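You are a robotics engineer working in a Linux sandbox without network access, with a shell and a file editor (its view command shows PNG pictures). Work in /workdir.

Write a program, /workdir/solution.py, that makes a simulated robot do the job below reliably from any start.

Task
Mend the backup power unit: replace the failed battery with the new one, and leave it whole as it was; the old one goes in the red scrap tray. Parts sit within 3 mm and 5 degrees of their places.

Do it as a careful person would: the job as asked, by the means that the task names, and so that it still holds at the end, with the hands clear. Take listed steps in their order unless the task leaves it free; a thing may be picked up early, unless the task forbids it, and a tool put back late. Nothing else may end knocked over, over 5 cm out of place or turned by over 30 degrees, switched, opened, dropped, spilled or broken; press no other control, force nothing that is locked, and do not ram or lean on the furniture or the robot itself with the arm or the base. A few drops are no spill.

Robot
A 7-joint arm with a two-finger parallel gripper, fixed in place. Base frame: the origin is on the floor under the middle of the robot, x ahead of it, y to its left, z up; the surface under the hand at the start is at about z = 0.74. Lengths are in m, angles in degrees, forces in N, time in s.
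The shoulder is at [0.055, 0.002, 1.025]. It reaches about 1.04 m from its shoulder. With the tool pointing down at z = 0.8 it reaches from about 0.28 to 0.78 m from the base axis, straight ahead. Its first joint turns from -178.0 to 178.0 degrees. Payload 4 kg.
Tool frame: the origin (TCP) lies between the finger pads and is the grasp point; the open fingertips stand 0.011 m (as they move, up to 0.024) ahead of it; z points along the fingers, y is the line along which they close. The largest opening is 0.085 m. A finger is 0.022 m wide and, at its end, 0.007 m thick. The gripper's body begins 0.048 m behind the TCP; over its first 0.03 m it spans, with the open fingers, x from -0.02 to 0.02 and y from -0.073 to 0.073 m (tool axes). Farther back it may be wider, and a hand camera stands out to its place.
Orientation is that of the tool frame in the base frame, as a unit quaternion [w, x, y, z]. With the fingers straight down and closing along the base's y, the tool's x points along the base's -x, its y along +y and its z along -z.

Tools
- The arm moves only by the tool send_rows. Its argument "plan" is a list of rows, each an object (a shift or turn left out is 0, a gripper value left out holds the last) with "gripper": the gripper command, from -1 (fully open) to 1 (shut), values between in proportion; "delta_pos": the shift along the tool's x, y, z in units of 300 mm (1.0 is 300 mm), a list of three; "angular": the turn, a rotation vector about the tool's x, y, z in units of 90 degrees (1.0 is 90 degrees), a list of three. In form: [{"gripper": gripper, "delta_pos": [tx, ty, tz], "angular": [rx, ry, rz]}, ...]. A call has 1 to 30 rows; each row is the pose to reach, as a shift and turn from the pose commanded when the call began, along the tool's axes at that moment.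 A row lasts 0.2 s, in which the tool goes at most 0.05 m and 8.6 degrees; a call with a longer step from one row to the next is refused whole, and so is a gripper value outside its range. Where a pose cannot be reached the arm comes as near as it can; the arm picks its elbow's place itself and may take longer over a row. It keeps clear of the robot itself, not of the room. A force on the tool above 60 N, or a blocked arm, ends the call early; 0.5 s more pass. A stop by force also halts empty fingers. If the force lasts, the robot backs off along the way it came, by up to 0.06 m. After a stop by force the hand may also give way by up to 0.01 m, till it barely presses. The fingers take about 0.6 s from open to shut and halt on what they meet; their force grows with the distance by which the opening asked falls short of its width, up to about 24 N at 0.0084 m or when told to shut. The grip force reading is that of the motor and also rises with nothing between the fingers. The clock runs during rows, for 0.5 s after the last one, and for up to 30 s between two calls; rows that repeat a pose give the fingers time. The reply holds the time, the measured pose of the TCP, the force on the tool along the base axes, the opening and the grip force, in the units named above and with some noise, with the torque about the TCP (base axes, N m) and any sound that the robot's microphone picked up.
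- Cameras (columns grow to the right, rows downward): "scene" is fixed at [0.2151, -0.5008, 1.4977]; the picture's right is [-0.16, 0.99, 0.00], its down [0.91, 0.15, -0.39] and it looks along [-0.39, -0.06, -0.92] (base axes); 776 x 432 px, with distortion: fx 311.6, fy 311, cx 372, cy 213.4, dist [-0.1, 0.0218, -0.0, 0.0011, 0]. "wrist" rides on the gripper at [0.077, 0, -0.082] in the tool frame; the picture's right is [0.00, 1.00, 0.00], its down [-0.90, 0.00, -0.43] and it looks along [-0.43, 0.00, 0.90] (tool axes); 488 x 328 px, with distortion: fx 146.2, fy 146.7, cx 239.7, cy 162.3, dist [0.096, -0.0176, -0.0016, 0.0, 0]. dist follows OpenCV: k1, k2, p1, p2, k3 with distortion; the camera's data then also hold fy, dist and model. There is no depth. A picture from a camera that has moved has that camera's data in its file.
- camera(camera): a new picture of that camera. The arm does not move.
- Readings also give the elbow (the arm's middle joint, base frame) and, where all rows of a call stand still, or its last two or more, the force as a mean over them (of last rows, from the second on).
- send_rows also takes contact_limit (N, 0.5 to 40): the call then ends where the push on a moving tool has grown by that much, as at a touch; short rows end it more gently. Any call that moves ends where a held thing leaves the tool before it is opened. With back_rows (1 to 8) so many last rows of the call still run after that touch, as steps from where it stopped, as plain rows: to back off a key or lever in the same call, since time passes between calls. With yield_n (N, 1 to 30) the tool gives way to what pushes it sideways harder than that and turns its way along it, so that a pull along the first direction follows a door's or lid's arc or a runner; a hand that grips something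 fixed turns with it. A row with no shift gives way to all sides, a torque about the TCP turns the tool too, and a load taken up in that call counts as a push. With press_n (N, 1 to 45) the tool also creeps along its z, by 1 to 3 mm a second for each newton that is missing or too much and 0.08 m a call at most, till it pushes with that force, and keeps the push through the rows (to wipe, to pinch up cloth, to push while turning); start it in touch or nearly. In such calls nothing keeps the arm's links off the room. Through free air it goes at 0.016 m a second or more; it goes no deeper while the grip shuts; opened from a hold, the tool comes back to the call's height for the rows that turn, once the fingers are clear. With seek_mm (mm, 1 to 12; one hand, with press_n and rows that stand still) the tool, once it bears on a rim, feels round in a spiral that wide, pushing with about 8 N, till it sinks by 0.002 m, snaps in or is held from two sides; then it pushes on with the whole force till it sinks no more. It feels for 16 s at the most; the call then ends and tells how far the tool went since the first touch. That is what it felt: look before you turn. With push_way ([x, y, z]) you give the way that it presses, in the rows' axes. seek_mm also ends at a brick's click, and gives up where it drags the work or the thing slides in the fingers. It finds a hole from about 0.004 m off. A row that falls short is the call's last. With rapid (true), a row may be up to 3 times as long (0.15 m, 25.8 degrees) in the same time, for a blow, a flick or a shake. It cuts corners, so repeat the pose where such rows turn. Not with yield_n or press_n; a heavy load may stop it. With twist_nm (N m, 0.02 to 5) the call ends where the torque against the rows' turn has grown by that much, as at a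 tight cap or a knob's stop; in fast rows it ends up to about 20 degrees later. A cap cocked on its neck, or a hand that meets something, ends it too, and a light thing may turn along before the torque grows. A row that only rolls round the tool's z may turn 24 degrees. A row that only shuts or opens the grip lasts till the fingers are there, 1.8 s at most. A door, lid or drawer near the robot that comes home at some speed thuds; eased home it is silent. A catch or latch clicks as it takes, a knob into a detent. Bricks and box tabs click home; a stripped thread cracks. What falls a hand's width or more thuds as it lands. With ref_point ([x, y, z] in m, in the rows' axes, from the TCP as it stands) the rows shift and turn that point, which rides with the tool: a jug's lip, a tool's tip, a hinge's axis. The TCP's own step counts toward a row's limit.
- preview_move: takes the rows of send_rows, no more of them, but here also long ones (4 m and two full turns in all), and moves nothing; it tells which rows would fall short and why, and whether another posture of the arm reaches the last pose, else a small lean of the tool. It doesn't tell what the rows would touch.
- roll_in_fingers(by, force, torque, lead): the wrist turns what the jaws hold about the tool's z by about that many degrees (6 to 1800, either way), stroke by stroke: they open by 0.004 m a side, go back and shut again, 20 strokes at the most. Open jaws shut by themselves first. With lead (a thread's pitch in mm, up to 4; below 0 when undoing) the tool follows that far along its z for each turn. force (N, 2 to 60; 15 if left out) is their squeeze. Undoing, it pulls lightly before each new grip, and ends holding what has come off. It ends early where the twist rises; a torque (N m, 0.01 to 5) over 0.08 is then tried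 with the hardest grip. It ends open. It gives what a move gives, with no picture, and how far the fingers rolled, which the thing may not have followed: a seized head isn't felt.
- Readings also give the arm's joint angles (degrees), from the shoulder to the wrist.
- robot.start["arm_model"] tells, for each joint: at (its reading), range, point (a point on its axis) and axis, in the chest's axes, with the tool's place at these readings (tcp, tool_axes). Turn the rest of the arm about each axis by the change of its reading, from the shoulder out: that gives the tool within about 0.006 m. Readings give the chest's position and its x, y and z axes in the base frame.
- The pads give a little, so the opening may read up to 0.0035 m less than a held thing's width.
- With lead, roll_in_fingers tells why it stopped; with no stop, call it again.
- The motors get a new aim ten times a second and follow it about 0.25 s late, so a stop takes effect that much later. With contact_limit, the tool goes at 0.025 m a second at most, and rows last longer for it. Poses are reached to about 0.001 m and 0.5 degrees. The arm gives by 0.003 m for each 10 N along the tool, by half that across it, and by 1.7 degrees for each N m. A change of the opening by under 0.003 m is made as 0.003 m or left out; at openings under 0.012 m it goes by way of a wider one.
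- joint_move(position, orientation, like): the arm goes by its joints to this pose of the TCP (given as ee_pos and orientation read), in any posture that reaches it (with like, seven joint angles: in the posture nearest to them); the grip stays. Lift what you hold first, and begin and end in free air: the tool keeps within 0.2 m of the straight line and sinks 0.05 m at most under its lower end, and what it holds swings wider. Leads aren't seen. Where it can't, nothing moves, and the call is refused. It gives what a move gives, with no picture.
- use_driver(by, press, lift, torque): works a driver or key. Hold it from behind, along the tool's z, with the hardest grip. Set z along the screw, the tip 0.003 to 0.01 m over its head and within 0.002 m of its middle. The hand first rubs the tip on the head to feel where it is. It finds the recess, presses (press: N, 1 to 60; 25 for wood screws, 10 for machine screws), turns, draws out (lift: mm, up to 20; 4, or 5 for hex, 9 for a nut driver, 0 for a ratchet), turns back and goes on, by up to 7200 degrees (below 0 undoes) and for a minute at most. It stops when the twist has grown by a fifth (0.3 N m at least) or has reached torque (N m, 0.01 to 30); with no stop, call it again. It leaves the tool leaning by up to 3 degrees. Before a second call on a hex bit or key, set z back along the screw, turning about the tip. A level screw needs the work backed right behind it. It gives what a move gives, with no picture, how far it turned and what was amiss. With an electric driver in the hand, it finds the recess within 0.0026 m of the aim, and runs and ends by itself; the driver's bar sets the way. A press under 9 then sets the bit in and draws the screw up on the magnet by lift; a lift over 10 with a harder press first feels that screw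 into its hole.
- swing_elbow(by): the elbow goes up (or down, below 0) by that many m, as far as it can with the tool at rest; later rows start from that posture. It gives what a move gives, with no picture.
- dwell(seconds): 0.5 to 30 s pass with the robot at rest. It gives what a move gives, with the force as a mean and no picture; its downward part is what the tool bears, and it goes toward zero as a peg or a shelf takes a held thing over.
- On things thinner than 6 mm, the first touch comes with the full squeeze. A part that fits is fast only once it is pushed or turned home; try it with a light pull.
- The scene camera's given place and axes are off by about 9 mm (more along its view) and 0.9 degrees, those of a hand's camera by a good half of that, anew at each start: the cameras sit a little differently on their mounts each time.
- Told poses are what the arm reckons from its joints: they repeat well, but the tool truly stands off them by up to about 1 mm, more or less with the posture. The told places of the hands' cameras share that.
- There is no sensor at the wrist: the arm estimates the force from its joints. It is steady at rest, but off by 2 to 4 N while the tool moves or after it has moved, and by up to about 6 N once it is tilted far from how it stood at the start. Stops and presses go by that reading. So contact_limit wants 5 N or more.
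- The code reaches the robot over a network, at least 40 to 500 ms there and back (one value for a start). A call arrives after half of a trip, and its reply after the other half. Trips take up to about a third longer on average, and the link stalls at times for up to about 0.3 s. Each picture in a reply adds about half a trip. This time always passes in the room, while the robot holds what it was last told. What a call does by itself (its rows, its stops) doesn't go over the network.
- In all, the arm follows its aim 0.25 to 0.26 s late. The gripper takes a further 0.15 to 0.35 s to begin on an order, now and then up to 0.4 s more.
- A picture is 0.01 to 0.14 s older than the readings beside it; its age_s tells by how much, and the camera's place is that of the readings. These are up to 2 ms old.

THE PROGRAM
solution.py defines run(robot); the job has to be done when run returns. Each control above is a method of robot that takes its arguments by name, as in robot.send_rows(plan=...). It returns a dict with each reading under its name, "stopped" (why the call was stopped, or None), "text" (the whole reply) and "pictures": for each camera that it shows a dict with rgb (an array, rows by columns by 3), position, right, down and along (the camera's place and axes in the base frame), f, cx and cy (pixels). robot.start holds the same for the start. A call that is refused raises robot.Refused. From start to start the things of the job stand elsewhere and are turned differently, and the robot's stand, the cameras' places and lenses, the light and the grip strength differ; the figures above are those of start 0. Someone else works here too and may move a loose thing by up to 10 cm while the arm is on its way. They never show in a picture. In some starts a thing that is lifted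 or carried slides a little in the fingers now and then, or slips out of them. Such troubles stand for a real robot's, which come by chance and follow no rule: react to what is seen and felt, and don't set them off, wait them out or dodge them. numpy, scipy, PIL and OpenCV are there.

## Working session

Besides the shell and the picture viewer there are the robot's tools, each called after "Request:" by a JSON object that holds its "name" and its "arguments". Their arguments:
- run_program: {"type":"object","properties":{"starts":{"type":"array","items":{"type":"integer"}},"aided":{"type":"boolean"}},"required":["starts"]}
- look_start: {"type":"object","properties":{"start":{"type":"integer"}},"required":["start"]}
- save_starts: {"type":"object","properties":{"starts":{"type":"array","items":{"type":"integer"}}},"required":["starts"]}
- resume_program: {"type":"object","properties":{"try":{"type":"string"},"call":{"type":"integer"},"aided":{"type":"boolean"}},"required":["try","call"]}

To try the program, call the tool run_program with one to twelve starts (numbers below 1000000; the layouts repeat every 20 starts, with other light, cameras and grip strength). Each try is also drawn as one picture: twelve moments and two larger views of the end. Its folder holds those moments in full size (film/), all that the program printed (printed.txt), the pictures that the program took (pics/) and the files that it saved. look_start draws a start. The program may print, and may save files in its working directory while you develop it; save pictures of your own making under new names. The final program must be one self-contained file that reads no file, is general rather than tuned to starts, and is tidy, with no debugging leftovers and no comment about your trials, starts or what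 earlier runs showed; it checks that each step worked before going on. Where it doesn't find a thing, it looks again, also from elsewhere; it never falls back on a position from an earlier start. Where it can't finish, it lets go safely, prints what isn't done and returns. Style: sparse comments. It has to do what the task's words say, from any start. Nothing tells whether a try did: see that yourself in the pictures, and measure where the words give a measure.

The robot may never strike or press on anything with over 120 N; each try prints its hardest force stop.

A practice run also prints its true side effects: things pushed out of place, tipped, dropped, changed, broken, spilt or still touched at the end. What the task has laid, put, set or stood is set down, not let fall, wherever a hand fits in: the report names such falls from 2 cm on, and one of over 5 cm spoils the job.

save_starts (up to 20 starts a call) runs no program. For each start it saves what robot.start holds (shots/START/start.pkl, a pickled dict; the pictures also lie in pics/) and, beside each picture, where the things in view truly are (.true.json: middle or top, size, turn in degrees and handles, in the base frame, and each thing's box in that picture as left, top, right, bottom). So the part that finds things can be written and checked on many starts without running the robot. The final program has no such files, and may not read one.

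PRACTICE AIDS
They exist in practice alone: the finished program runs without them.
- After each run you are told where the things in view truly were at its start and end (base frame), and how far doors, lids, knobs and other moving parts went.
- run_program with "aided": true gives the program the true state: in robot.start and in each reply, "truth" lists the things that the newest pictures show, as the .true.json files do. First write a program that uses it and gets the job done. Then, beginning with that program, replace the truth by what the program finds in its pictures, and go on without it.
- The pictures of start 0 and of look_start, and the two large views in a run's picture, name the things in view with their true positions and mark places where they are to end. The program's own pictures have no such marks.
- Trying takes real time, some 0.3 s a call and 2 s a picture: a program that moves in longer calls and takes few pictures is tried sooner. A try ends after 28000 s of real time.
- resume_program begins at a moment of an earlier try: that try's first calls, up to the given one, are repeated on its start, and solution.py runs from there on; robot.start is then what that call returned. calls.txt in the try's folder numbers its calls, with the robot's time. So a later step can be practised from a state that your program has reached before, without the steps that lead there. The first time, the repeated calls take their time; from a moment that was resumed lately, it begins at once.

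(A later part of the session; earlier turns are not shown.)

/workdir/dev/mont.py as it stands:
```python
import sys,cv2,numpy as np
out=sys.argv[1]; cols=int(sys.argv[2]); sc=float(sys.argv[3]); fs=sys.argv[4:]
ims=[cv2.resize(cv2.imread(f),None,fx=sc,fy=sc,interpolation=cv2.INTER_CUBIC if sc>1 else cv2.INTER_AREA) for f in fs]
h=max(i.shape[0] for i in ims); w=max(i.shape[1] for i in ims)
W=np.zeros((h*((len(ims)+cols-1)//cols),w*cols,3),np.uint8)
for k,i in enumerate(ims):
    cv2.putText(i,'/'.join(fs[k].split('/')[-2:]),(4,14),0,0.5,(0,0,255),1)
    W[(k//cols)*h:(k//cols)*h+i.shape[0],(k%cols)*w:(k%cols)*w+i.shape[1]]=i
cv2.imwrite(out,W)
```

View /tmp/a.png

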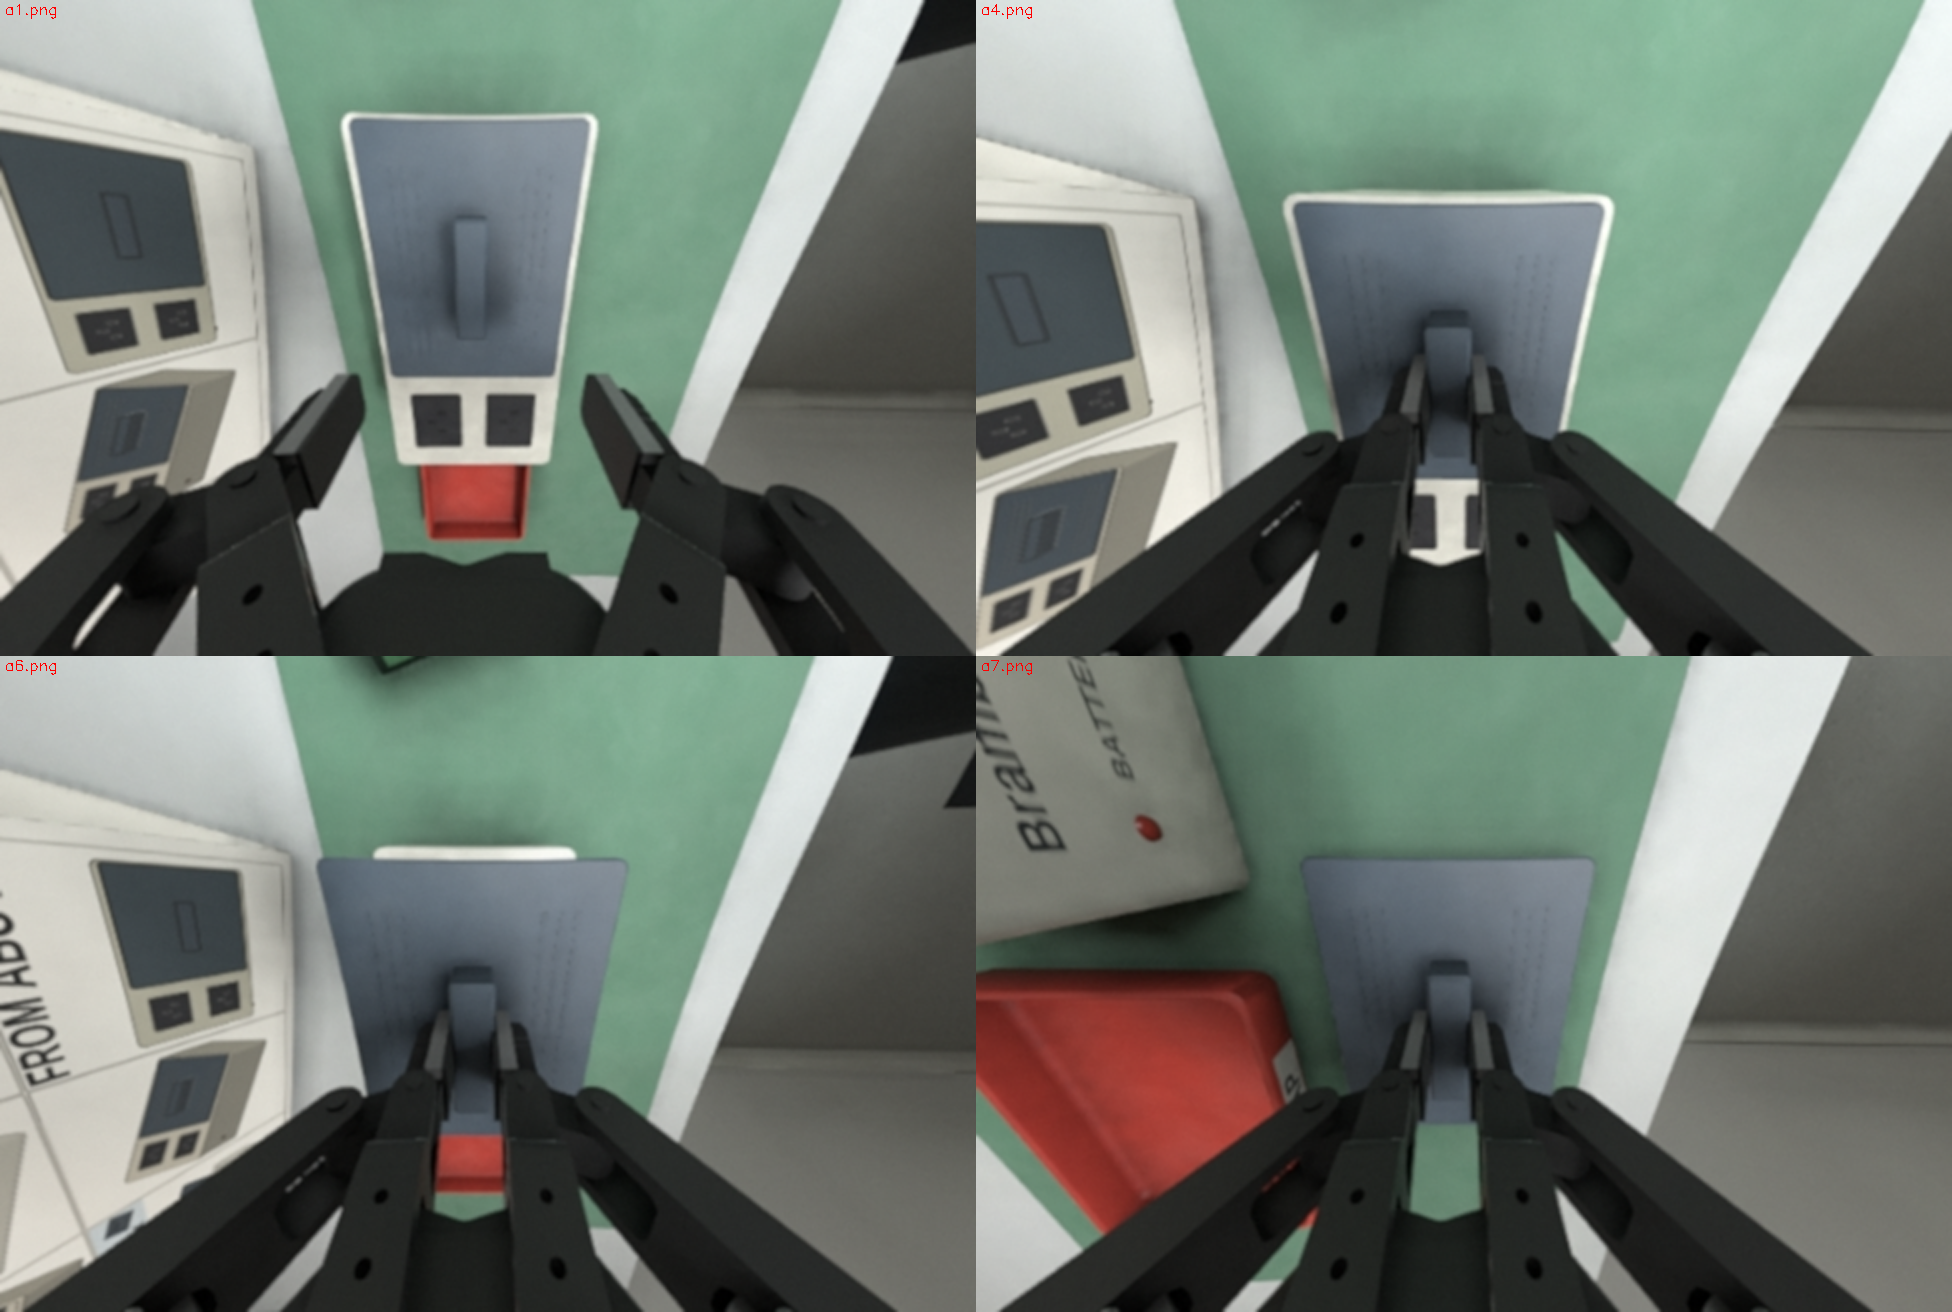

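View /tmp/b.png

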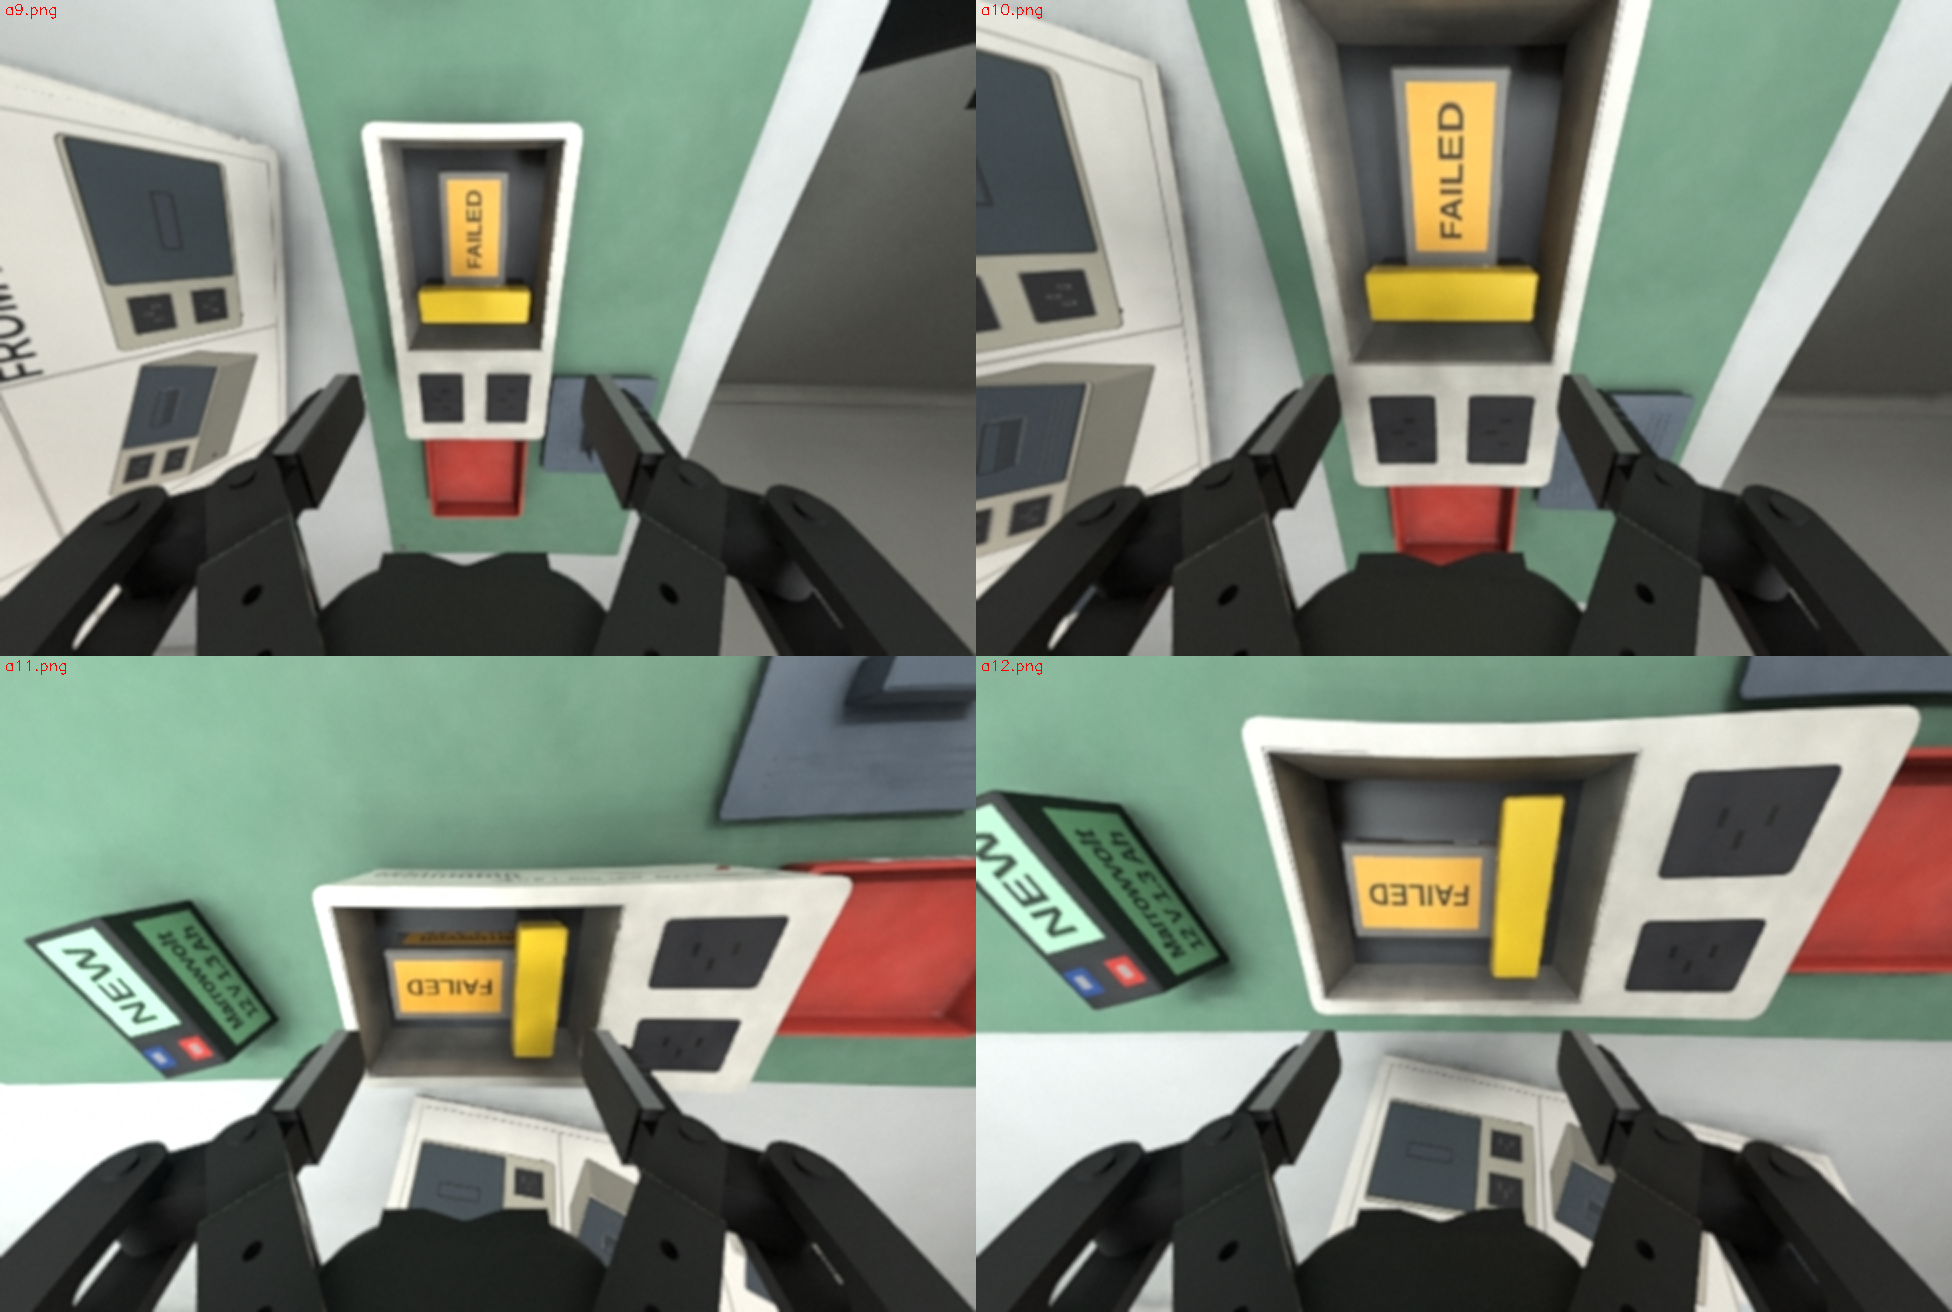

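```bash
cd /workdir; cat > dev/lib0.py <<'E'
import numpy as np, pickle, cv2
from scipy.spatial.transform import Rotation as Rot
np.set_printoptions(precision=4,suppress=True,linewidth=200)

def down(yaw, lean=0.0):
    c,s=np.cos(np.radians(yaw)),np.sin(np.radians(yaw))
    R=np.array([[c,s,0],[s,-c,0],[0,0,-1.0]])
    return R@Rot.from_euler('y',lean,degrees=True).as_matrix()
def grip_cmd(w): return float(np.clip(1-2*w/0.085,-1,1))
class Arm:
    def __init__(s,robot):
        s.r=robot; s.last=robot.start; s.n=0; s.log=[]
        s.cp=s.p; s.cR=s.R; s.tag=''
    @property
    def p(s): return np.array(s.last['ee_pos'],float)
    @property
    def R(s):
        q=s.last['orientation']; return Rot.from_quat([*q[1:],q[0]]).as_matrix()
    def send(s,plan,**k):
        s.last=s.r.send_rows(plan=plan,**k)
        if s.last['stopped'] or 'press_n' in k or 'yield_n' in k:
            s.cp=s.p; s.cR=s.R
        else:
            r=plan[-1]
            s.cp=s.cp+s.cR@np.array(r.get('delta_pos',[0,0,0]))*0.3
            s.cR=s.cR@Rot.from_rotvec(np.array(r.get('angular',[0,0,0]))*90,degrees=True).as_matrix()
        s.rep(); return s.last
    def rep(s):
        l=s.last
        print(' ',s.tag,'t',l['clock'],l['ee_pos'],'e',np.round((s.p-s.cp)*1000,1),np.round(Rot.from_matrix(s.R@s.cR.T).as_rotvec(degrees=True),1),'F',l['contact_force'],l.get('mean force',''),'gap',l['finger_gap'],l['grasp_force'],'J7',l['joint angles'][6],(l['stopped'] or '')[:60],l.get('heard',''))
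        s.tag=''
    def move(s,p,R=None,step=0.04,grip=None,hold=0,**k):
        for it in range(4):
            R0=s.cR; Rt=R0 if R is None else R
            d=R0.T@(np.array(p)-s.cp); w=Rot.from_matrix(R0.T@Rt).as_rotvec(degrees=True)
            n=max(1,int(np.ceil(max(np.linalg.norm(d)/step,np.linalg.norm(w)/8))))
            plan=[dict(delta_pos=list(d*i/n/0.3),angular=list(w*i/n/90)) for i in range(1,min(n,30)+1)]
            plan=(plan+[dict(plan[-1]) for _ in range(hold)])[:30]
            if grip is not None:
                for r in plan: r['gripper']=grip
            s.send(plan,**k)
            if n<=30 or s.last['stopped']: break
        return s.last
    def fine(s,p,R,n=2):
        for i in range(n):
            s.move(s.cp+(np.array(p)-s.p),R@s.R.T@s.cR)
    def grip(s,g,n=1):
        return s.send([dict(gripper=g)]*n)
    def shot(s,name,cam='wrist',show=()):
        r=s.r.camera(camera=cam)
        p=r['pictures'][cam]
        cv2.imwrite(f'{name}.png',p['rgb'][...,::-1])
        pickle.dump(dict(r),open(f'{name}.pkl','wb'))
        s.truth={t['name']:t for t in r.get('truth',[]) if 'centre' in t}
        print(name,r['ee_pos'],[(t['name'],t['centre'],t['yaw'],t['tilt']) for t in s.truth.values() if any(k in t['name'] for k in show)])
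        return r
E
cat dev/lib0.py > solution.py; cat >> solution.py <<'E'
def run(robot):
    a=Arm(robot)
    T={t['name']:t for t in robot.start['truth']}
    c=np.array(T['battery cover']['centre']); yaw=T['battery cover']['yaw']+180
    u=np.array([np.cos(np.radians(yaw)),np.sin(np.radians(yaw)),0]); v=np.array([-u[1],u[0],0])
    P=lambda a_,b_,z: np.array([c[0],c[1],z])+a_*u+b_*v
    R=down(yaw+180); R2=down(yaw-90)
    a.move(P(0.0,0,0.87),R,grip=grip_cmd(0.04)); a.fine(P(0,0,0.87),R,3)
    a.move(P(0.0,0,0.851),R)
    a.grip(1)
    a.tag='pull';a.move(P(0.0,0,0.87),R,step=0.003)
    a.move(P(0.0,0,0.87),R)
    a.move(P(0.2,0.13,0.87),R)
    a.move(P(0.2,0.13,0.79),R)
    a.move(P(0.2,0.13,0.781),R); a.shot('a7',show=['cover'])
    a.grip(grip_cmd(0.04))
    a.move(P(0.2,0.13,0.87),R)
    a.move(P(0.031,0,0.87),R2,grip=grip_cmd(0.034)); a.fine(P(0.031,0,0.87),R2); a.shot('b0')
    a.tag='plug down';a.move(P(0.031,0,0.83),R2,step=0.01,contact_limit=12); a.shot('b1')
    a.grip(1)
    for z in (0.832,0.834,0.836,0.838,0.84,0.843,0.85):
        a.tag='pull';a.move(P(0.031,0,z),R2,hold=2)
    a.shot('b2',show=['plug'])
    a.move(P(0.031,0,0.88),R2); a.shot('b3',show=['plug']); a.shot('s3','scene')
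    a.move(P(0.03,0.13,0.88),R2)
    a.move(P(0.03,0.13,0.79),R2)
    a.move(P(0.03,0.13,0.781),R2); a.shot('b4',show=['plug'])
    a.grip(grip_cmd(0.04)); a.shot('b5',show=['plug'])
    a.move(P(0.03,0.13,0.87),R2); a.shot('b6',show=['plug'])
    a.move(P(0.13,0.13,0.80),R); a.shot('b7',show=['plug'])
    a.move(P(-0.02,0.13,0.80),R); a.shot('b8',show=['plug'])
    a.move(P(-0.02,0.13,0.87),R)
    a.move(P(0.06,0,0.86),R,grip=-1); a.shot('b9',show=['batt'])
    a.move(P(-0.001,0,0.86),R,grip=grip_cmd(0.055)); a.fine(P(-0.001,0,0.86),R)
    a.tag='bat down';a.move(P(-0.001,0,0.80),R,step=0.01,contact_limit=12); a.shot('b10',show=['failed']); a.shot('s10','scene')
    a.grip(1)
    z0=a.p[2]
    for z in (0.003,0.006,0.01,0.02):
        a.tag='pull';a.move(P(-0.001,0,z0+z),R,hold=2)
    a.move(P(-0.001,0,z0+0.09),R); a.shot('b11',show=['failed'])
    a.move(P(0.253,0,z0+0.09),R)
    a.move(P(0.253,0,z0+0.01),R)
    a.move(P(0.253,0,z0-0.002),R,step=0.004); a.shot('b12',show=['failed'])
    a.grip(grip_cmd(0.06))
    a.move(P(0.253,0,0.88),R)
    a.move(P(0.06,0,0.86),R,grip=-1); a.shot('b13',show=['batt'])
    a.move(P(0.02,0,0.845),R); a.shot('b14')
    a.move(P(0.0,0.03,0.845),R2); a.shot('b15')
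    a.move(P(0.0,0.08,0.845),R2); a.shot('b16')
E
```

```text
(no output)
```

Request:
{"name": "run_program", "arguments": {"starts": [1], "aided": true}}

```text
start 1: the program crashed; ended at 13 s after 12 calls; force stops 0; side effects: ups cover is still touched; picture: runs/003_start1/film.png
truly, at the start (base frame, m): new battery middle [0.056, -0.552, 0.772], turned 106.0 degrees; battery cover middle [0.249, -0.535, 0.83], turned -180.0 degrees; red scrap tray top [0.502, -0.535, 0.75], turned 0.0 degrees; backup power unit middle [0.288, -0.535, 0.784], turned -180.0 degrees; green job board middle [0.27, -0.495, 0.743], turned -180.0 degrees
truly, at the end (base frame, m): new battery middle [0.056, -0.552, 0.772], turned 106.0 degrees; battery link plug middle [0.28, -0.535, 0.807], turned 180.0 degrees; battery cover middle [0.448, -0.404, 0.76], turned 180.0 degrees; failed battery middle [0.248, -0.535, 0.778], turned 180.0 degrees; red scrap tray top [0.502, -0.535, 0.75], turned 0.0 degrees; red scrap tray middle [0.502, -0.535, 0.758], turned 180.0 degrees; backup power unit middle [0.288, -0.535, 0.784], turned 180.0 degrees; green job board middle [0.27, -0.495, 0.743], turned 180.0 degrees; backup power leaflet middle [0.367, -0.825, 0.873], turned 165.0 degrees
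   t 2.0 [0.2496, -0.5352, 0.8697] e [ 0.6 -0.2 -0.3] [ 0.2  0.1 -0.1] F [0.7, -1.2, -0.2]  gap 0.0401 0.0 J7 -99.5  
   t 2.8 [0.2485, -0.5345, 0.8698] e [ 0.1  0.3 -0.5] [ 0.3  0.1 -0.2] F [0.7, -0.9, -1.0]  gap 0.0401 0.0 J7 -99.4  
   t 3.5 [0.2486, -0.5345, 0.8698] e [-0.3  0.8 -0.7] [ 0.5  0.2 -0.3] F [0.7, -0.8, -1.0]  gap 0.0401 0.0 J7 -99.4  
   t 4.3 [0.2494, -0.5356, 0.871] e [0.1 0.2 0.3] [ 0.1 -0.2  0. ] F [0.1, 0.7, -1.4]  gap 0.0401 0.0 J7 -98.9  
   t 5.1 [0.2495, -0.5349, 0.8512] e [0.5 0.1 0.2] [ 0.1  0.  -0.2] F [-1.2, -3.0, -0.7]  gap 0.0401 0.0 J7 -99.1  
   t 6.5 [0.2492, -0.5352, 0.8512] e [ 0.2 -0.2  0.2] [ 0.1  0.  -0.2] F [-0.9, -2.9, -0.4] [-1.01, -2.92, -0.49] gap 0.016 42.5 J7 -99.1  
  pull t 8.5 [0.2488, -0.5345, 0.8704] e [-0.2  0.5  0.4] [ 0.1 -0.  -0.2] F [-1.8, -1.6, -3.6]  gap 0.016 42.8 J7 -99.3  pop
   t 9.3 [0.2488, -0.5345, 0.8701] e [-0.2  0.5  0.1] [ 0.1 -0.  -0.2] F [-1.8, -1.6, -3.6] [-1.78, -1.6, -3.59] gap 0.016 43.1 J7 -99.3  
   t 11.1 [0.4486, -0.4052, 0.8696] e [-0.4 -0.2 -0.4] [ 0.2  0.1 -0.3] F [-1.5, -1.1, 0.8]  gap 0.016 42.6 J7 -123.6  
   t 12.1 [0.4492, -0.4054, 0.7899] e [ 0.2 -0.4 -0.1] [ 0.1 -0.1 -0.3] F [0.7, 0.8, -1.3]  gap 0.016 43.0 J7 -121.4  
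   t 12.8 [0.4486, -0.4045, 0.7816] e [-0.4  0.5  0.6] [ 0.2  0.1 -0.2] F [-0.4, -0.2, 1.2]  gap 0.016 43.0 J7 -121.3  
Traceback (most recent call last):
  File "solution.py", line 71, in run
    a.move(P(0.2,0.13,0.781),R); a.shot('a7',show=['cover'])
                                 ~~~~~~^^^^^^^^^^^^^^^^^^^^^
  File "solution.py", line 55, in shot
    print(name,r['ee_pos'],[(t['name'],t['centre'],t['yaw'],t['tilt']) for t in s.truth.values() if any(k in t['name'] for k in show)])
               ~^^^^^^^^^^
KeyError: 'ee_pos'
```

```bash
cd /workdir; sed -i "s/print(name,r\['ee_pos'\],/print(name,/" solution.py dev/lib0.py; python3 -c "
import pickle; r=pickle.load(open('runs/003_start1/a7.pkl','rb')); print(r.keys(), r['text'])"
```

```text
dict_keys(['stopped', 'text', 'taken', 'truth', 'pictures']) taken
```

Request:
{"name": "run_program", "arguments": {"starts": [1], "aided": true}}

```text
start 1: the program ran to its end; ended at 81 s after 74 calls; force stops 0; side effects: none; picture: runs/004_start1/film.png
truly, at the start (base frame, m): new battery middle [0.056, -0.552, 0.772], turned 106.0 degrees; battery cover middle [0.249, -0.535, 0.83], turned -180.0 degrees; red scrap tray top [0.502, -0.535, 0.75], turned 0.0 degrees; backup power unit middle [0.288, -0.535, 0.784], turned -180.0 degrees; green job board middle [0.27, -0.495, 0.743], turned -180.0 degrees
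truly, at the end (base frame, m): new battery middle [0.056, -0.552, 0.772], turned 106.0 degrees; battery link plug middle [0.278, -0.404, 0.757], turned 180.0 degrees; battery cover middle [0.449, -0.405, 0.76], turned -180.0 degrees; failed battery middle [0.503, -0.536, 0.776], turned -180.0 degrees; green job board middle [0.27, -0.495, 0.743], turned 180.0 degrees; backup power unit middle [0.287, -0.535, 0.784], turned 180.0 degrees; red scrap tray middle [0.502, -0.535, 0.758], turned 180.0 degrees; backup power leaflet middle [0.367, -0.825, 0.873], turned 165.0 degrees
, -2.3]  gap 0.0553 0.1 J7 -97.4  
  bat down t 55.7 [0.248, -0.5346, 0.801] e [0.  0.4 1. ] [ 0.2 -0.1  0. ] F [-1.0, 0.5, 3.4]  gap 0.0553 0.5 J7 -96.0  
b10 [('failed battery', [0.248, -0.535, 0.778], -180.0, 0)]
s10 []
   t 58.3 [0.2475, -0.5347, 0.8004] e [-0.5  0.3  0.4] [ 0.2  0.  -0.1] F [-1.3, 0.0, 1.3] [-1.21, 0.05, 2.34] gap 0.0428 42.3 J7 -96.0  
  pull t 59.5 [0.2476, -0.5346, 0.8011] e [-0.4  0.4 -2.3] [ 0.2 -0.  -0.1] F [-1.2, 0.0, -3.4] [-1.48, -0.52, -3.56] gap 0.0428 42.3 J7 -96.0  
  pull t 60.7 [0.2475, -0.5344, 0.8042] e [-0.5  0.6 -2.2] [ 0.2 -0.  -0.1] F [-0.2, 1.1, -5.2] [-0.21, 0.93, -5.18] gap 0.0428 42.3 J7 -96.0  
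  pull t 61.9 [0.2477, -0.5346, 0.8103] e [-0.3  0.4 -0.1] [ 0.2 -0.  -0.1] F [0.6, -1.5, -5.9] [0.53, -1.15, -5.98] gap 0.0428 42.3 J7 -96.1  
  pull t 63.1 [0.2482, -0.5347, 0.82] e [ 0.2  0.3 -0.4] [ 0.2 -0.  -0.1] F [0.1, -1.1, -6.0] [0.21, -1.1, -5.81] gap 0.0428 42.6 J7 -96.4  
   t 64.2 [0.248, -0.5345, 0.8897] e [ 0.   0.5 -0.7] [ 0.2 -0.  -0.1] F [0.7, -1.4, -7.1]  gap 0.0428 41.9 J7 -98.4  
b11 [('failed battery', [0.248, -0.534, 0.867], -180.0, 0)]
   t 67.1 [0.5019, -0.535, 0.8907] e [-0.1  0.   0.3] [ 0.2 -0.  -0.1] F [0.8, -0.8, -6.8]  gap 0.0428 42.7 J7 -124.4  
   t 68.1 [0.5027, -0.5355, 0.8112] e [ 0.7 -0.5  0.8] [ 0.2 -0.1  0. ] F [-0.5, 0.5, -5.5]  gap 0.0428 42.2 J7 -122.6  
   t 69.5 [0.5022, -0.5356, 0.8047] e [ 0.2 -0.6  6.3] [-0.1 -0.5  0. ] F [-0.7, 0.0, 1.8]  gap 0.0428 42.2 J7 -122.2  
b12 [('failed battery', [0.503, -0.536, 0.776], -180.0, 0)]
   t 72.2 [0.5021, -0.5354, 0.8035] e [ 0.1 -0.4  5.1] [0.  0.1 0. ] F [0.6, 0.2, -0.3] [-0.21, 0.17, -1.46] gap 0.0604 0.1 J7 -122.5  
   t 73.4 [0.5017, -0.5353, 0.8801] e [-0.3 -0.3  0.1] [-0.1  0.   0. ] F [-0.3, -1.1, -0.6]  gap 0.0604 0.0 J7 -123.9  
   t 75.1 [0.309, -0.5345, 0.86] e [0.  0.5 0. ] [-0.1 -0.2  0. ] F [0.3, -0.2, -0.7]  gap 0.0851 0.1 J7 -102.7  
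b13 [('new battery', [0.056, -0.552, 0.772], 106.0, 0), ('battery link plug', [0.278, -0.404, 0.757], 180.0, 0), ('battery cover', [0.449, -0.405, 0.76], -180.0, 0), ('failed battery', [0.503, -0.536, 0.776], -180.0, 0)]
   t 76.3 [0.2697, -0.5345, 0.8451] e [0.7 0.5 0.1] [-0.2 -0.1  0. ] F [0.0, -1.5, 1.5]  gap 0.0851 0.0 J7 -98.3  
b14 []
   t 79.4 [0.2491, -0.505, 0.8448] e [ 0.1  0.  -0.2] [-0.2 -0.2 -0. ] F [1.3, -1.3, -0.6]  gap 0.0851 0.1 J7 -21.2  
b15 []
   t 80.5 [0.2488, -0.4547, 0.8452] e [-0.2  0.3  0.2] [-0.3 -0.2 -0.2] F [1.9, -0.8, -0.8]  gap 0.0851 0.1 J7 -23.4  
b16 []
```

```bash
cd /workdir/runs/004_start1; sed -n 12,52p printed.txt | cut -c1-200;  python3 ../../dev/mont.py /tmp/a.png 2 1.8 b2.png b3.png b7.png b9.png; python3 ../../dev/mont.py /tmp/b.png 2 1.8 b10.png b13.png b15.png b16.png
```

```text
a7 [('battery cover', [0.449, -0.405, 0.76], 180.0, 0)]
   t 16.4 [0.4491, -0.4043, 0.7816] e [0.1 0.7 0.6] [ 0.2 -0.1  0. ] F [0.2, -3.4, -1.1] [0.19, -3.46, -0.99] gap 0.0401 0.1 J7 -120.9  
   t 17.6 [0.4491, -0.4048, 0.8705] e [0.1 0.2 0.5] [ 0.2 -0.1  0. ] F [1.6, -0.9, -1.1]  gap 0.0401 0.0 J7 -122.4  
   t 20.7 [0.2795, -0.5346, 0.87] e [-0.5  0.4  0. ] [ 0.3  0.2 -0.2] F [0.0, -2.6, 1.1]  gap 0.034 0.0 J7 -23.8  
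   t 21.5 [0.2808, -0.535, 0.87] e [0.3 0.4 0. ] [ 0.  -0.2 -0.3] F [0.5, -1.6, -0.1]  gap 0.034 0.1 J7 -23.9  
   t 22.3 [0.2799, -0.5347, 0.8701] e [0.2 0.7 0.1] [-0.3 -0.   0. ] F [1.1, -0.2, -1.0]  gap 0.034 0.0 J7 -23.6  
b0 []
  plug down t 24.6 [0.2802, -0.5351, 0.8293] e [ 0.2 -0.1 -0.7] [ 0.2  0.1 -0.2] F [1.4, -0.9, -0.6]  gap 0.034 0.2 J7 -23.8  
b1 []
   t 26.0 [0.2804, -0.5352, 0.8301] e [ 0.4 -0.2  0.1] [ 0.2  0.2 -0.2] F [1.5, -0.2, 0.1] [1.3, -0.52, -0.3] gap 0.022 42.6 J7 -23.8  
  pull t 27.1 [0.2804, -0.5352, 0.8302] e [ 0.4 -0.2 -1.8] [ 0.2  0.1 -0.2] F [1.1, -0.7, -4.7] [1.4, -1.12, -4.19] gap 0.022 42.9 J7 -23.8  
  pull t 28.3 [0.2805, -0.535, 0.8307] e [ 0.5  0.  -3.3] [ 0.2  0.1 -0.2] F [0.9, -1.1, -9.7] [1.22, -1.53, -9.3] gap 0.022 43.0 J7 -23.8  
  pull t 29.5 [0.2803, -0.535, 0.833] e [ 0.3  0.  -3. ] [ 0.2  0.1 -0.2] F [-0.6, 0.6, -10.0] [-0.33, 0.27, -10.21] gap 0.022 42.6 J7 -23.8  
  pull t 30.7 [0.2808, -0.5352, 0.8389] e [ 0.8 -0.2  0.9] [ 0.2  0.2 -0.2] F [0.4, 0.1, 0.6] [0.03, 0.13, -0.68] gap 0.022 42.7 J7 -23.8  pop
  pull t 31.9 [0.2801, -0.5351, 0.8397] e [ 0.1 -0.1 -0.3] [ 0.2  0.1 -0.2] F [0.5, -1.4, -1.3] [0.61, -1.44, -1.46] gap 0.022 42.2 J7 -23.8  
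  pull t 33.1 [0.2803, -0.5348, 0.8427] e [ 0.3  0.2 -0.3] [ 0.2  0.1 -0.2] F [1.1, -1.0, -1.5] [1.12, -0.98, -1.32] gap 0.022 42.9 J7 -23.7  
  pull t 34.3 [0.2803, -0.5354, 0.8495] e [ 0.3 -0.4 -0.5] [ 0.2  0.2 -0.2] F [0.8, 0.8, -1.3] [0.77, 0.6, -1.19] gap 0.022 43.0 J7 -24.7  
b2 [('battery link plug', [0.28, -0.535, 0.827], 180.0, 1)]
   t 35.2 [0.2801, -0.5344, 0.8799] e [ 0.1  0.6 -0.1] [ 0.2  0.1 -0.2] F [0.0, -2.5, -0.4]  gap 0.022 43.5 J7 -24.5  
b3 [('battery link plug', [0.28, -0.534, 0.857], 180.0, 1)]
s3 []
   t 36.9 [0.2786, -0.4048, 0.8805] e [-0.4  0.2  0.5] [-0.   0.  -0.2] F [0.1, -0.9, -1.5]  gap 0.022 42.5 J7 -30.5  
   t 38.1 [0.2796, -0.405, 0.7901] e [0.6 0.  0.1] [ 0.1  0.1 -0.2] F [0.7, -1.7, -0.6]  gap 0.022 42.9 J7 -31.8  
   t 38.9 [0.279, -0.4044, 0.7814] e [0.  0.6 0.4] [ 0.1  0.1 -0.2] F [-1.2, -1.1, -0.1]  gap 0.022 43.2 J7 -31.8  
b4 [('battery link plug', [0.278, -0.404, 0.759], 180.0, 1)]
   t 40.2 [0.2789, -0.4043, 0.7814] e [-0.1  0.7  0.4] [ 0.1  0.1 -0.2] F [-1.2, -1.1, 0.3] [-1.2, -1.09, 0.17] gap 0.0395 0.1 J7 -31.8  
b5 [('battery link plug', [0.278, -0.404, 0.757], 180.0, 0)]
   t 41.5 [0.2789, -0.4049, 0.8709] e [-0.1  0.1  0.9] [-0.   0.  -0.2] F [-0.6, -2.7, -1.4]  gap 0.0395 0.1 J7 -30.6  
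b6 [('battery link plug', [0.278, -0.404, 0.757], 180.0, 0)]
   t 44.8 [0.379, -0.405, 0.7998] e [-0.   0.  -0.2] [ 0.1  0.1 -0.1] F [0.4, -2.0, -1.5]  gap 0.0395 0.0 J7 -113.2  
b7 [('battery link plug', [0.278, -0.404, 0.757], 180.0, 0)]
   t 46.5 [0.2288, -0.4039, 0.7995] e [-0.2  1.1 -0.5] [ 0.1 -0.   0. ] F [1.3, -0.1, -0.5]  gap 0.0395 0.0 J7 -96.4  
b8 [('battery link plug', [0.278, -0.404, 0.757], 180.0, 0)]
   t 47.7 [0.2293, -0.4048, 0.8703] e [0.3 0.2 0.3] [-0.1  0.   0. ] F [-0.2, -1.8, -1.6]  gap 0.0395 0.1 J7 -99.2  
   t 49.5 [0.3092, -0.5343, 0.8601] e [0.2 0.7 0.1] [ 0.2 -0.1  0. ] F [-0.4, 0.3, -0.8]  gap 0.0851 0.1 J7 -103.9  
b9 [('new battery', [0.056, -0.552, 0.772], 106.0, 0), ('battery link plug', [0.278, -0.404, 0.757], 180.0, 0), ('battery cover', [0.449, -0.405, 0.76], -180.0, 0), ('failed battery', [0.248, -0.535, 
   t 51.2 [0.2476, -0.5341, 0.8601] e [-0.4  0.9  0.1] [ 0.2 -0.1  0. ] F [2.1, -1.3, -0.4]  gap 0.0553 0.1 J7 -97.5  
   t 52.0 [0.2486, -0.5353, 0.8595] e [ 0.2  0.6 -0.4] [-0.1 -0.1  0. ] F [0.4, -1.5, -1.1]  gap 0.0553 0.1 J7 -97.6  
   t 52.8 [0.2473, -0.5355, 0.8607] e [-0.5  0.1  0.3] [ 0.1 -0.2 -0. ] F [1.3, -0.7, -2.3]  gap 0.0553 0.1 J7 -97.4  
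  bat down t 55.7 [0.248, -0.5346, 0.801] e [0.  0.4 1. ] [ 0.2 -0.1  0. ] F [-1.0, 0.5, 3.4]  gap 0.0553 0.5 J7 -96.0  
b10 [('failed battery', [0.248, -0.535, 0.778], -180.0, 0)]
```

View /tmp/a.png

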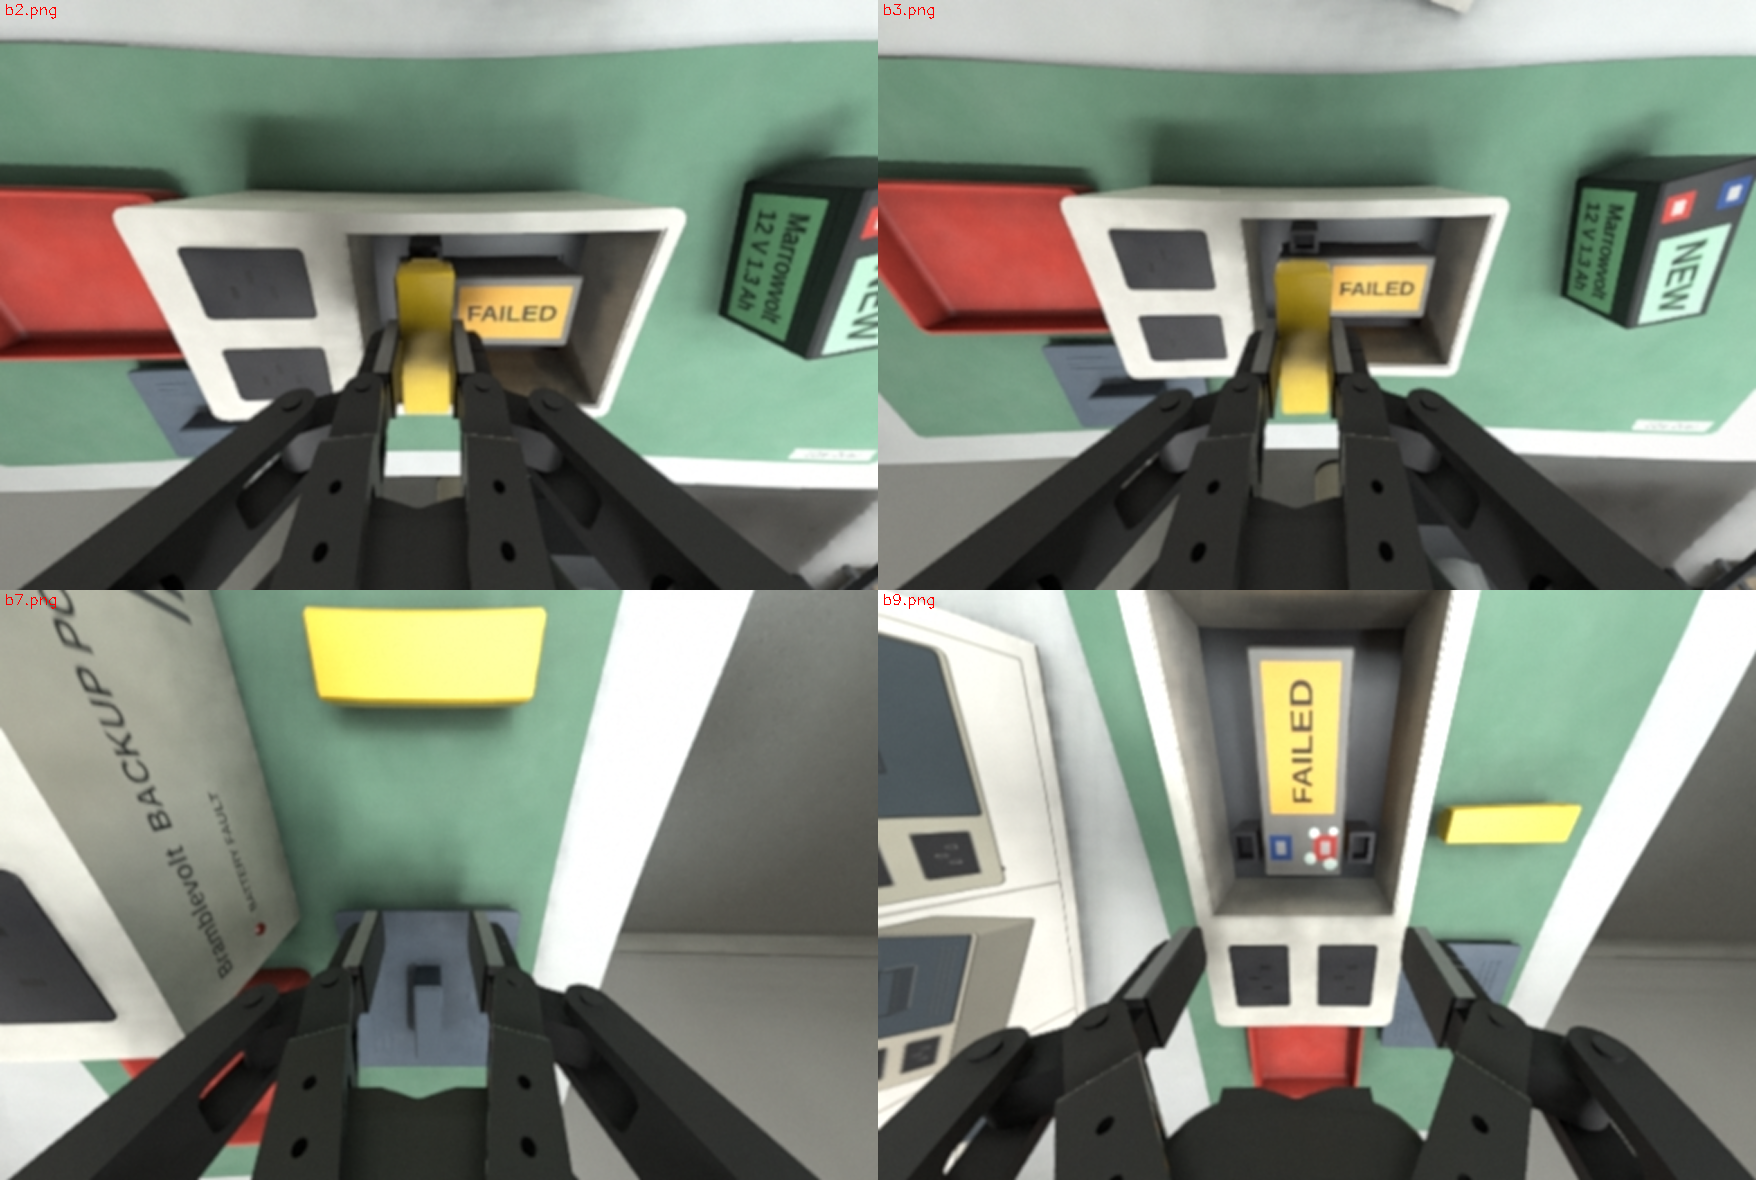

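View /tmp/b.png

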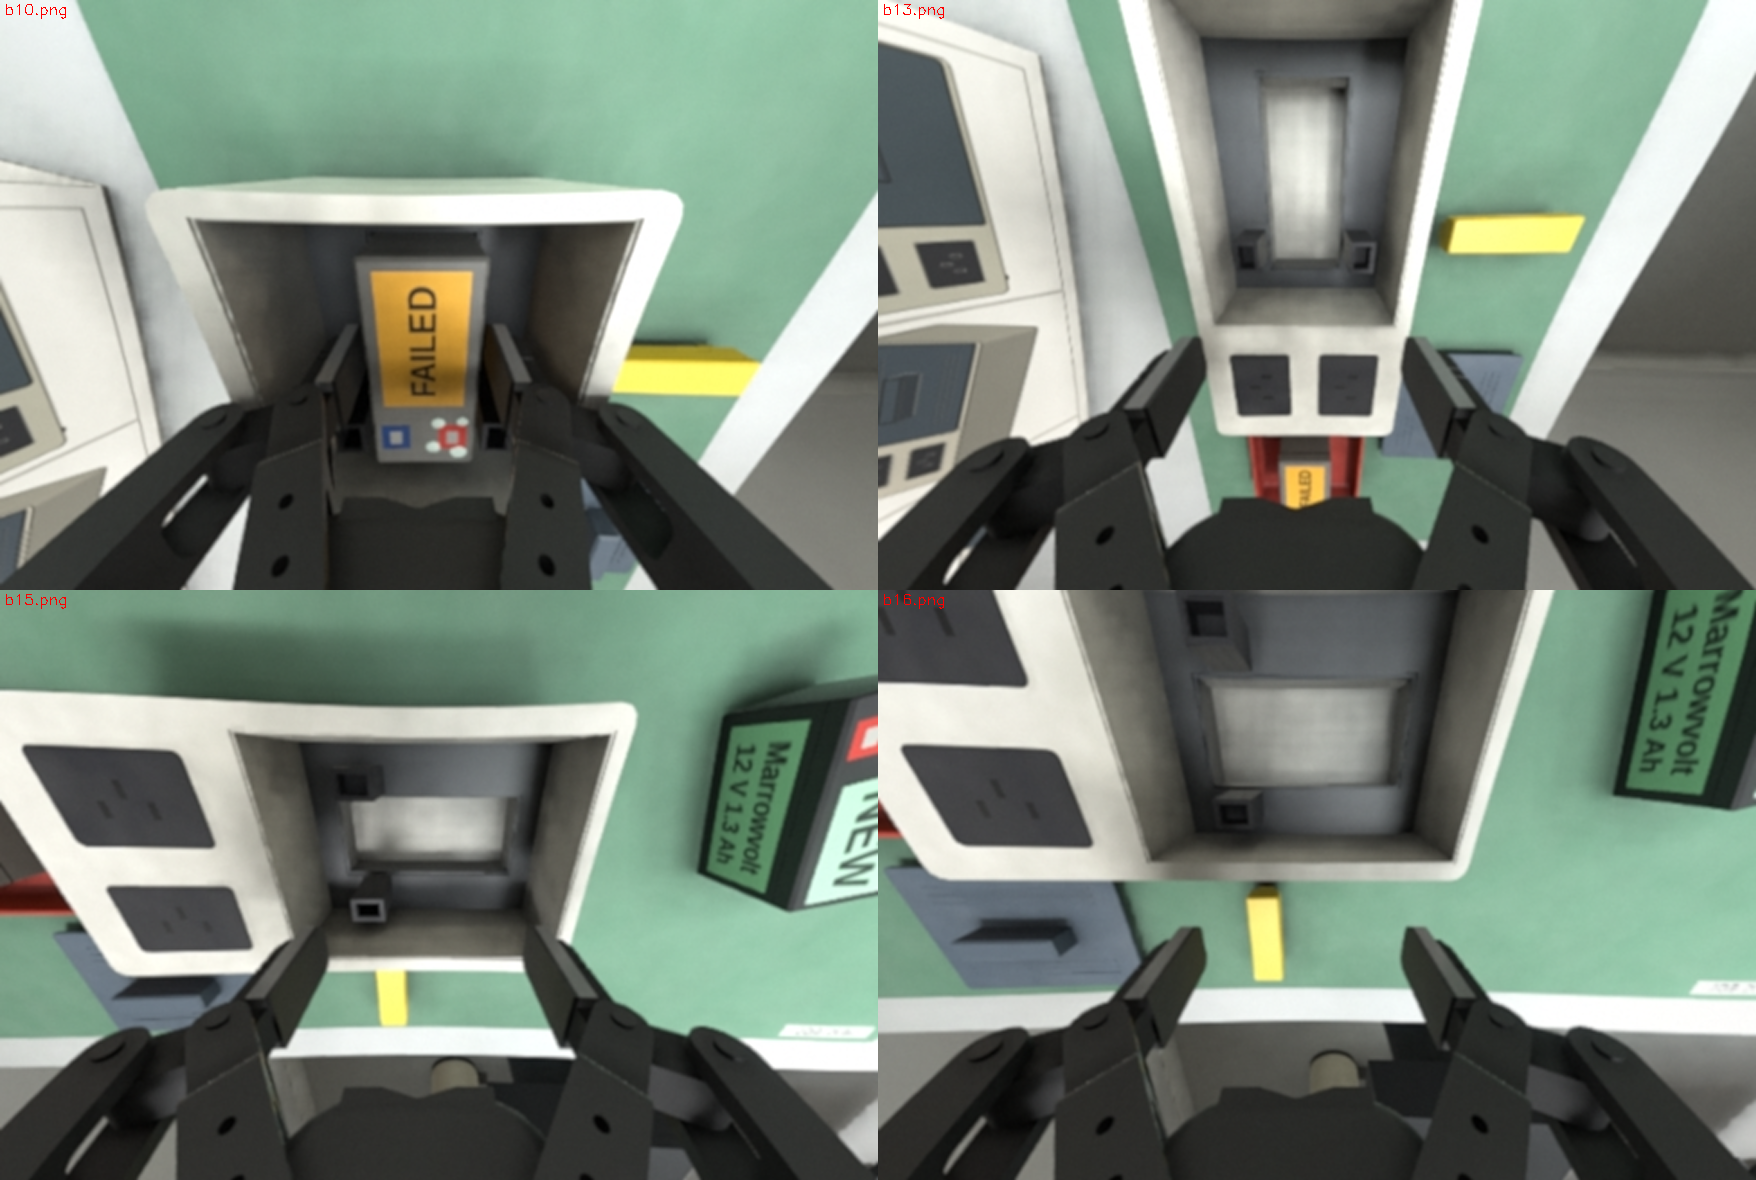

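```bash
cd /workdir; tail -3 runs/004_start1/calls.txt; cat dev/lib0.py > solution.py; cat >> solution.py <<'E'
def run(robot):
    a=Arm(robot)
    c=np.array([0.249,-0.535]); yaw=0
    u=np.array([np.cos(np.radians(yaw)),np.sin(np.radians(yaw)),0]); v=np.array([-u[1],u[0],0])
    P=lambda a_,b_,z: np.array([c[0],c[1],z])+a_*u+b_*v
    R=down(yaw+180); R2=down(yaw-90)
    Rb=down(106-180)
    b=np.array([0.056,-0.552,0])
    a.move(P(0,0.08,0.88),R2)
    a.move(b+[0,0,0.88],Rb,grip=grip_cmd(0.065)); a.shot('c0')
    a.move(b+[0,0,0.798],Rb,step=0.02); a.shot('c1',show=['new'])
    a.grip(1); a.shot('c2',show=['new'])
    a.move(b+[0,0,0.89],Rb); a.shot('c3',show=['new'])
    R0=down(0)
    a.move(P(-0.001,0,0.89),R0); a.shot('c4',show=['new'])
    a.move(P(-0.001,0,0.825),R0,step=0.02); a.shot('c5',show=['new'])
    for z in (0.818,0.814,0.81,0.806,0.803,0.8,0.797):
        a.tag='in';a.move(P(-0.001,0,z),R0,hold=2)
    a.shot('c6',show=['new'])
    a.grip(grip_cmd(0.054))
    a.move(P(-0.001,0,0.87),R0); a.shot('c7',show=['new'])
    q=np.array([0.2785,-0.404,0])
    a.move(q+[0,0,0.87],R2,grip=grip_cmd(0.04))
    a.move(q+[0,0,0.78],R2,step=0.02); a.grip(1);  a.shot('c8',show=['plug'])
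    a.move(q+[0,0,0.87],R2)
    a.move(P(0.031,0,0.87),R2); a.shot('c9',show=['plug'])
    for z in (0.845,0.839,0.836,0.833,0.83,0.827,0.824,0.821):
        a.tag='in';a.move(P(0.031,0,z),R2,hold=2)
    a.shot('c10',show=['plug'])
    a.move(P(0.031,0,0.829),R2)
    a.grip(grip_cmd(0.034))
    a.move(P(0.031,0,0.87),R2); a.shot('c11',show=['plug'])
    a.move(P(0.2,0.13,0.87),R,grip=grip_cmd(0.04))
    a.move(P(0.2,0.13,0.781),R,step=0.02); a.grip(1); a.shot('c12',show=['cover'])
    a.move(P(0.2,0.13,0.87),R)
    a.move(P(0,0,0.87),R); a.shot('c13',show=['cover'])
    for z in (0.86,0.857,0.854,0.851,0.848,0.845,0.842):
        a.tag='in';a.move(P(0,0,z),R,hold=2)
    a.shot('c14',show=['cover'])
    a.move(P(0,0,0.85),R)
    a.grip(grip_cmd(0.04))
    a.move(P(0,0,0.92),R); a.shot('c15',show=['batt','unit'])
E
```

```text
72 79.5 s camera
73 80.5 s send_rows
74 80.6 s camera
```

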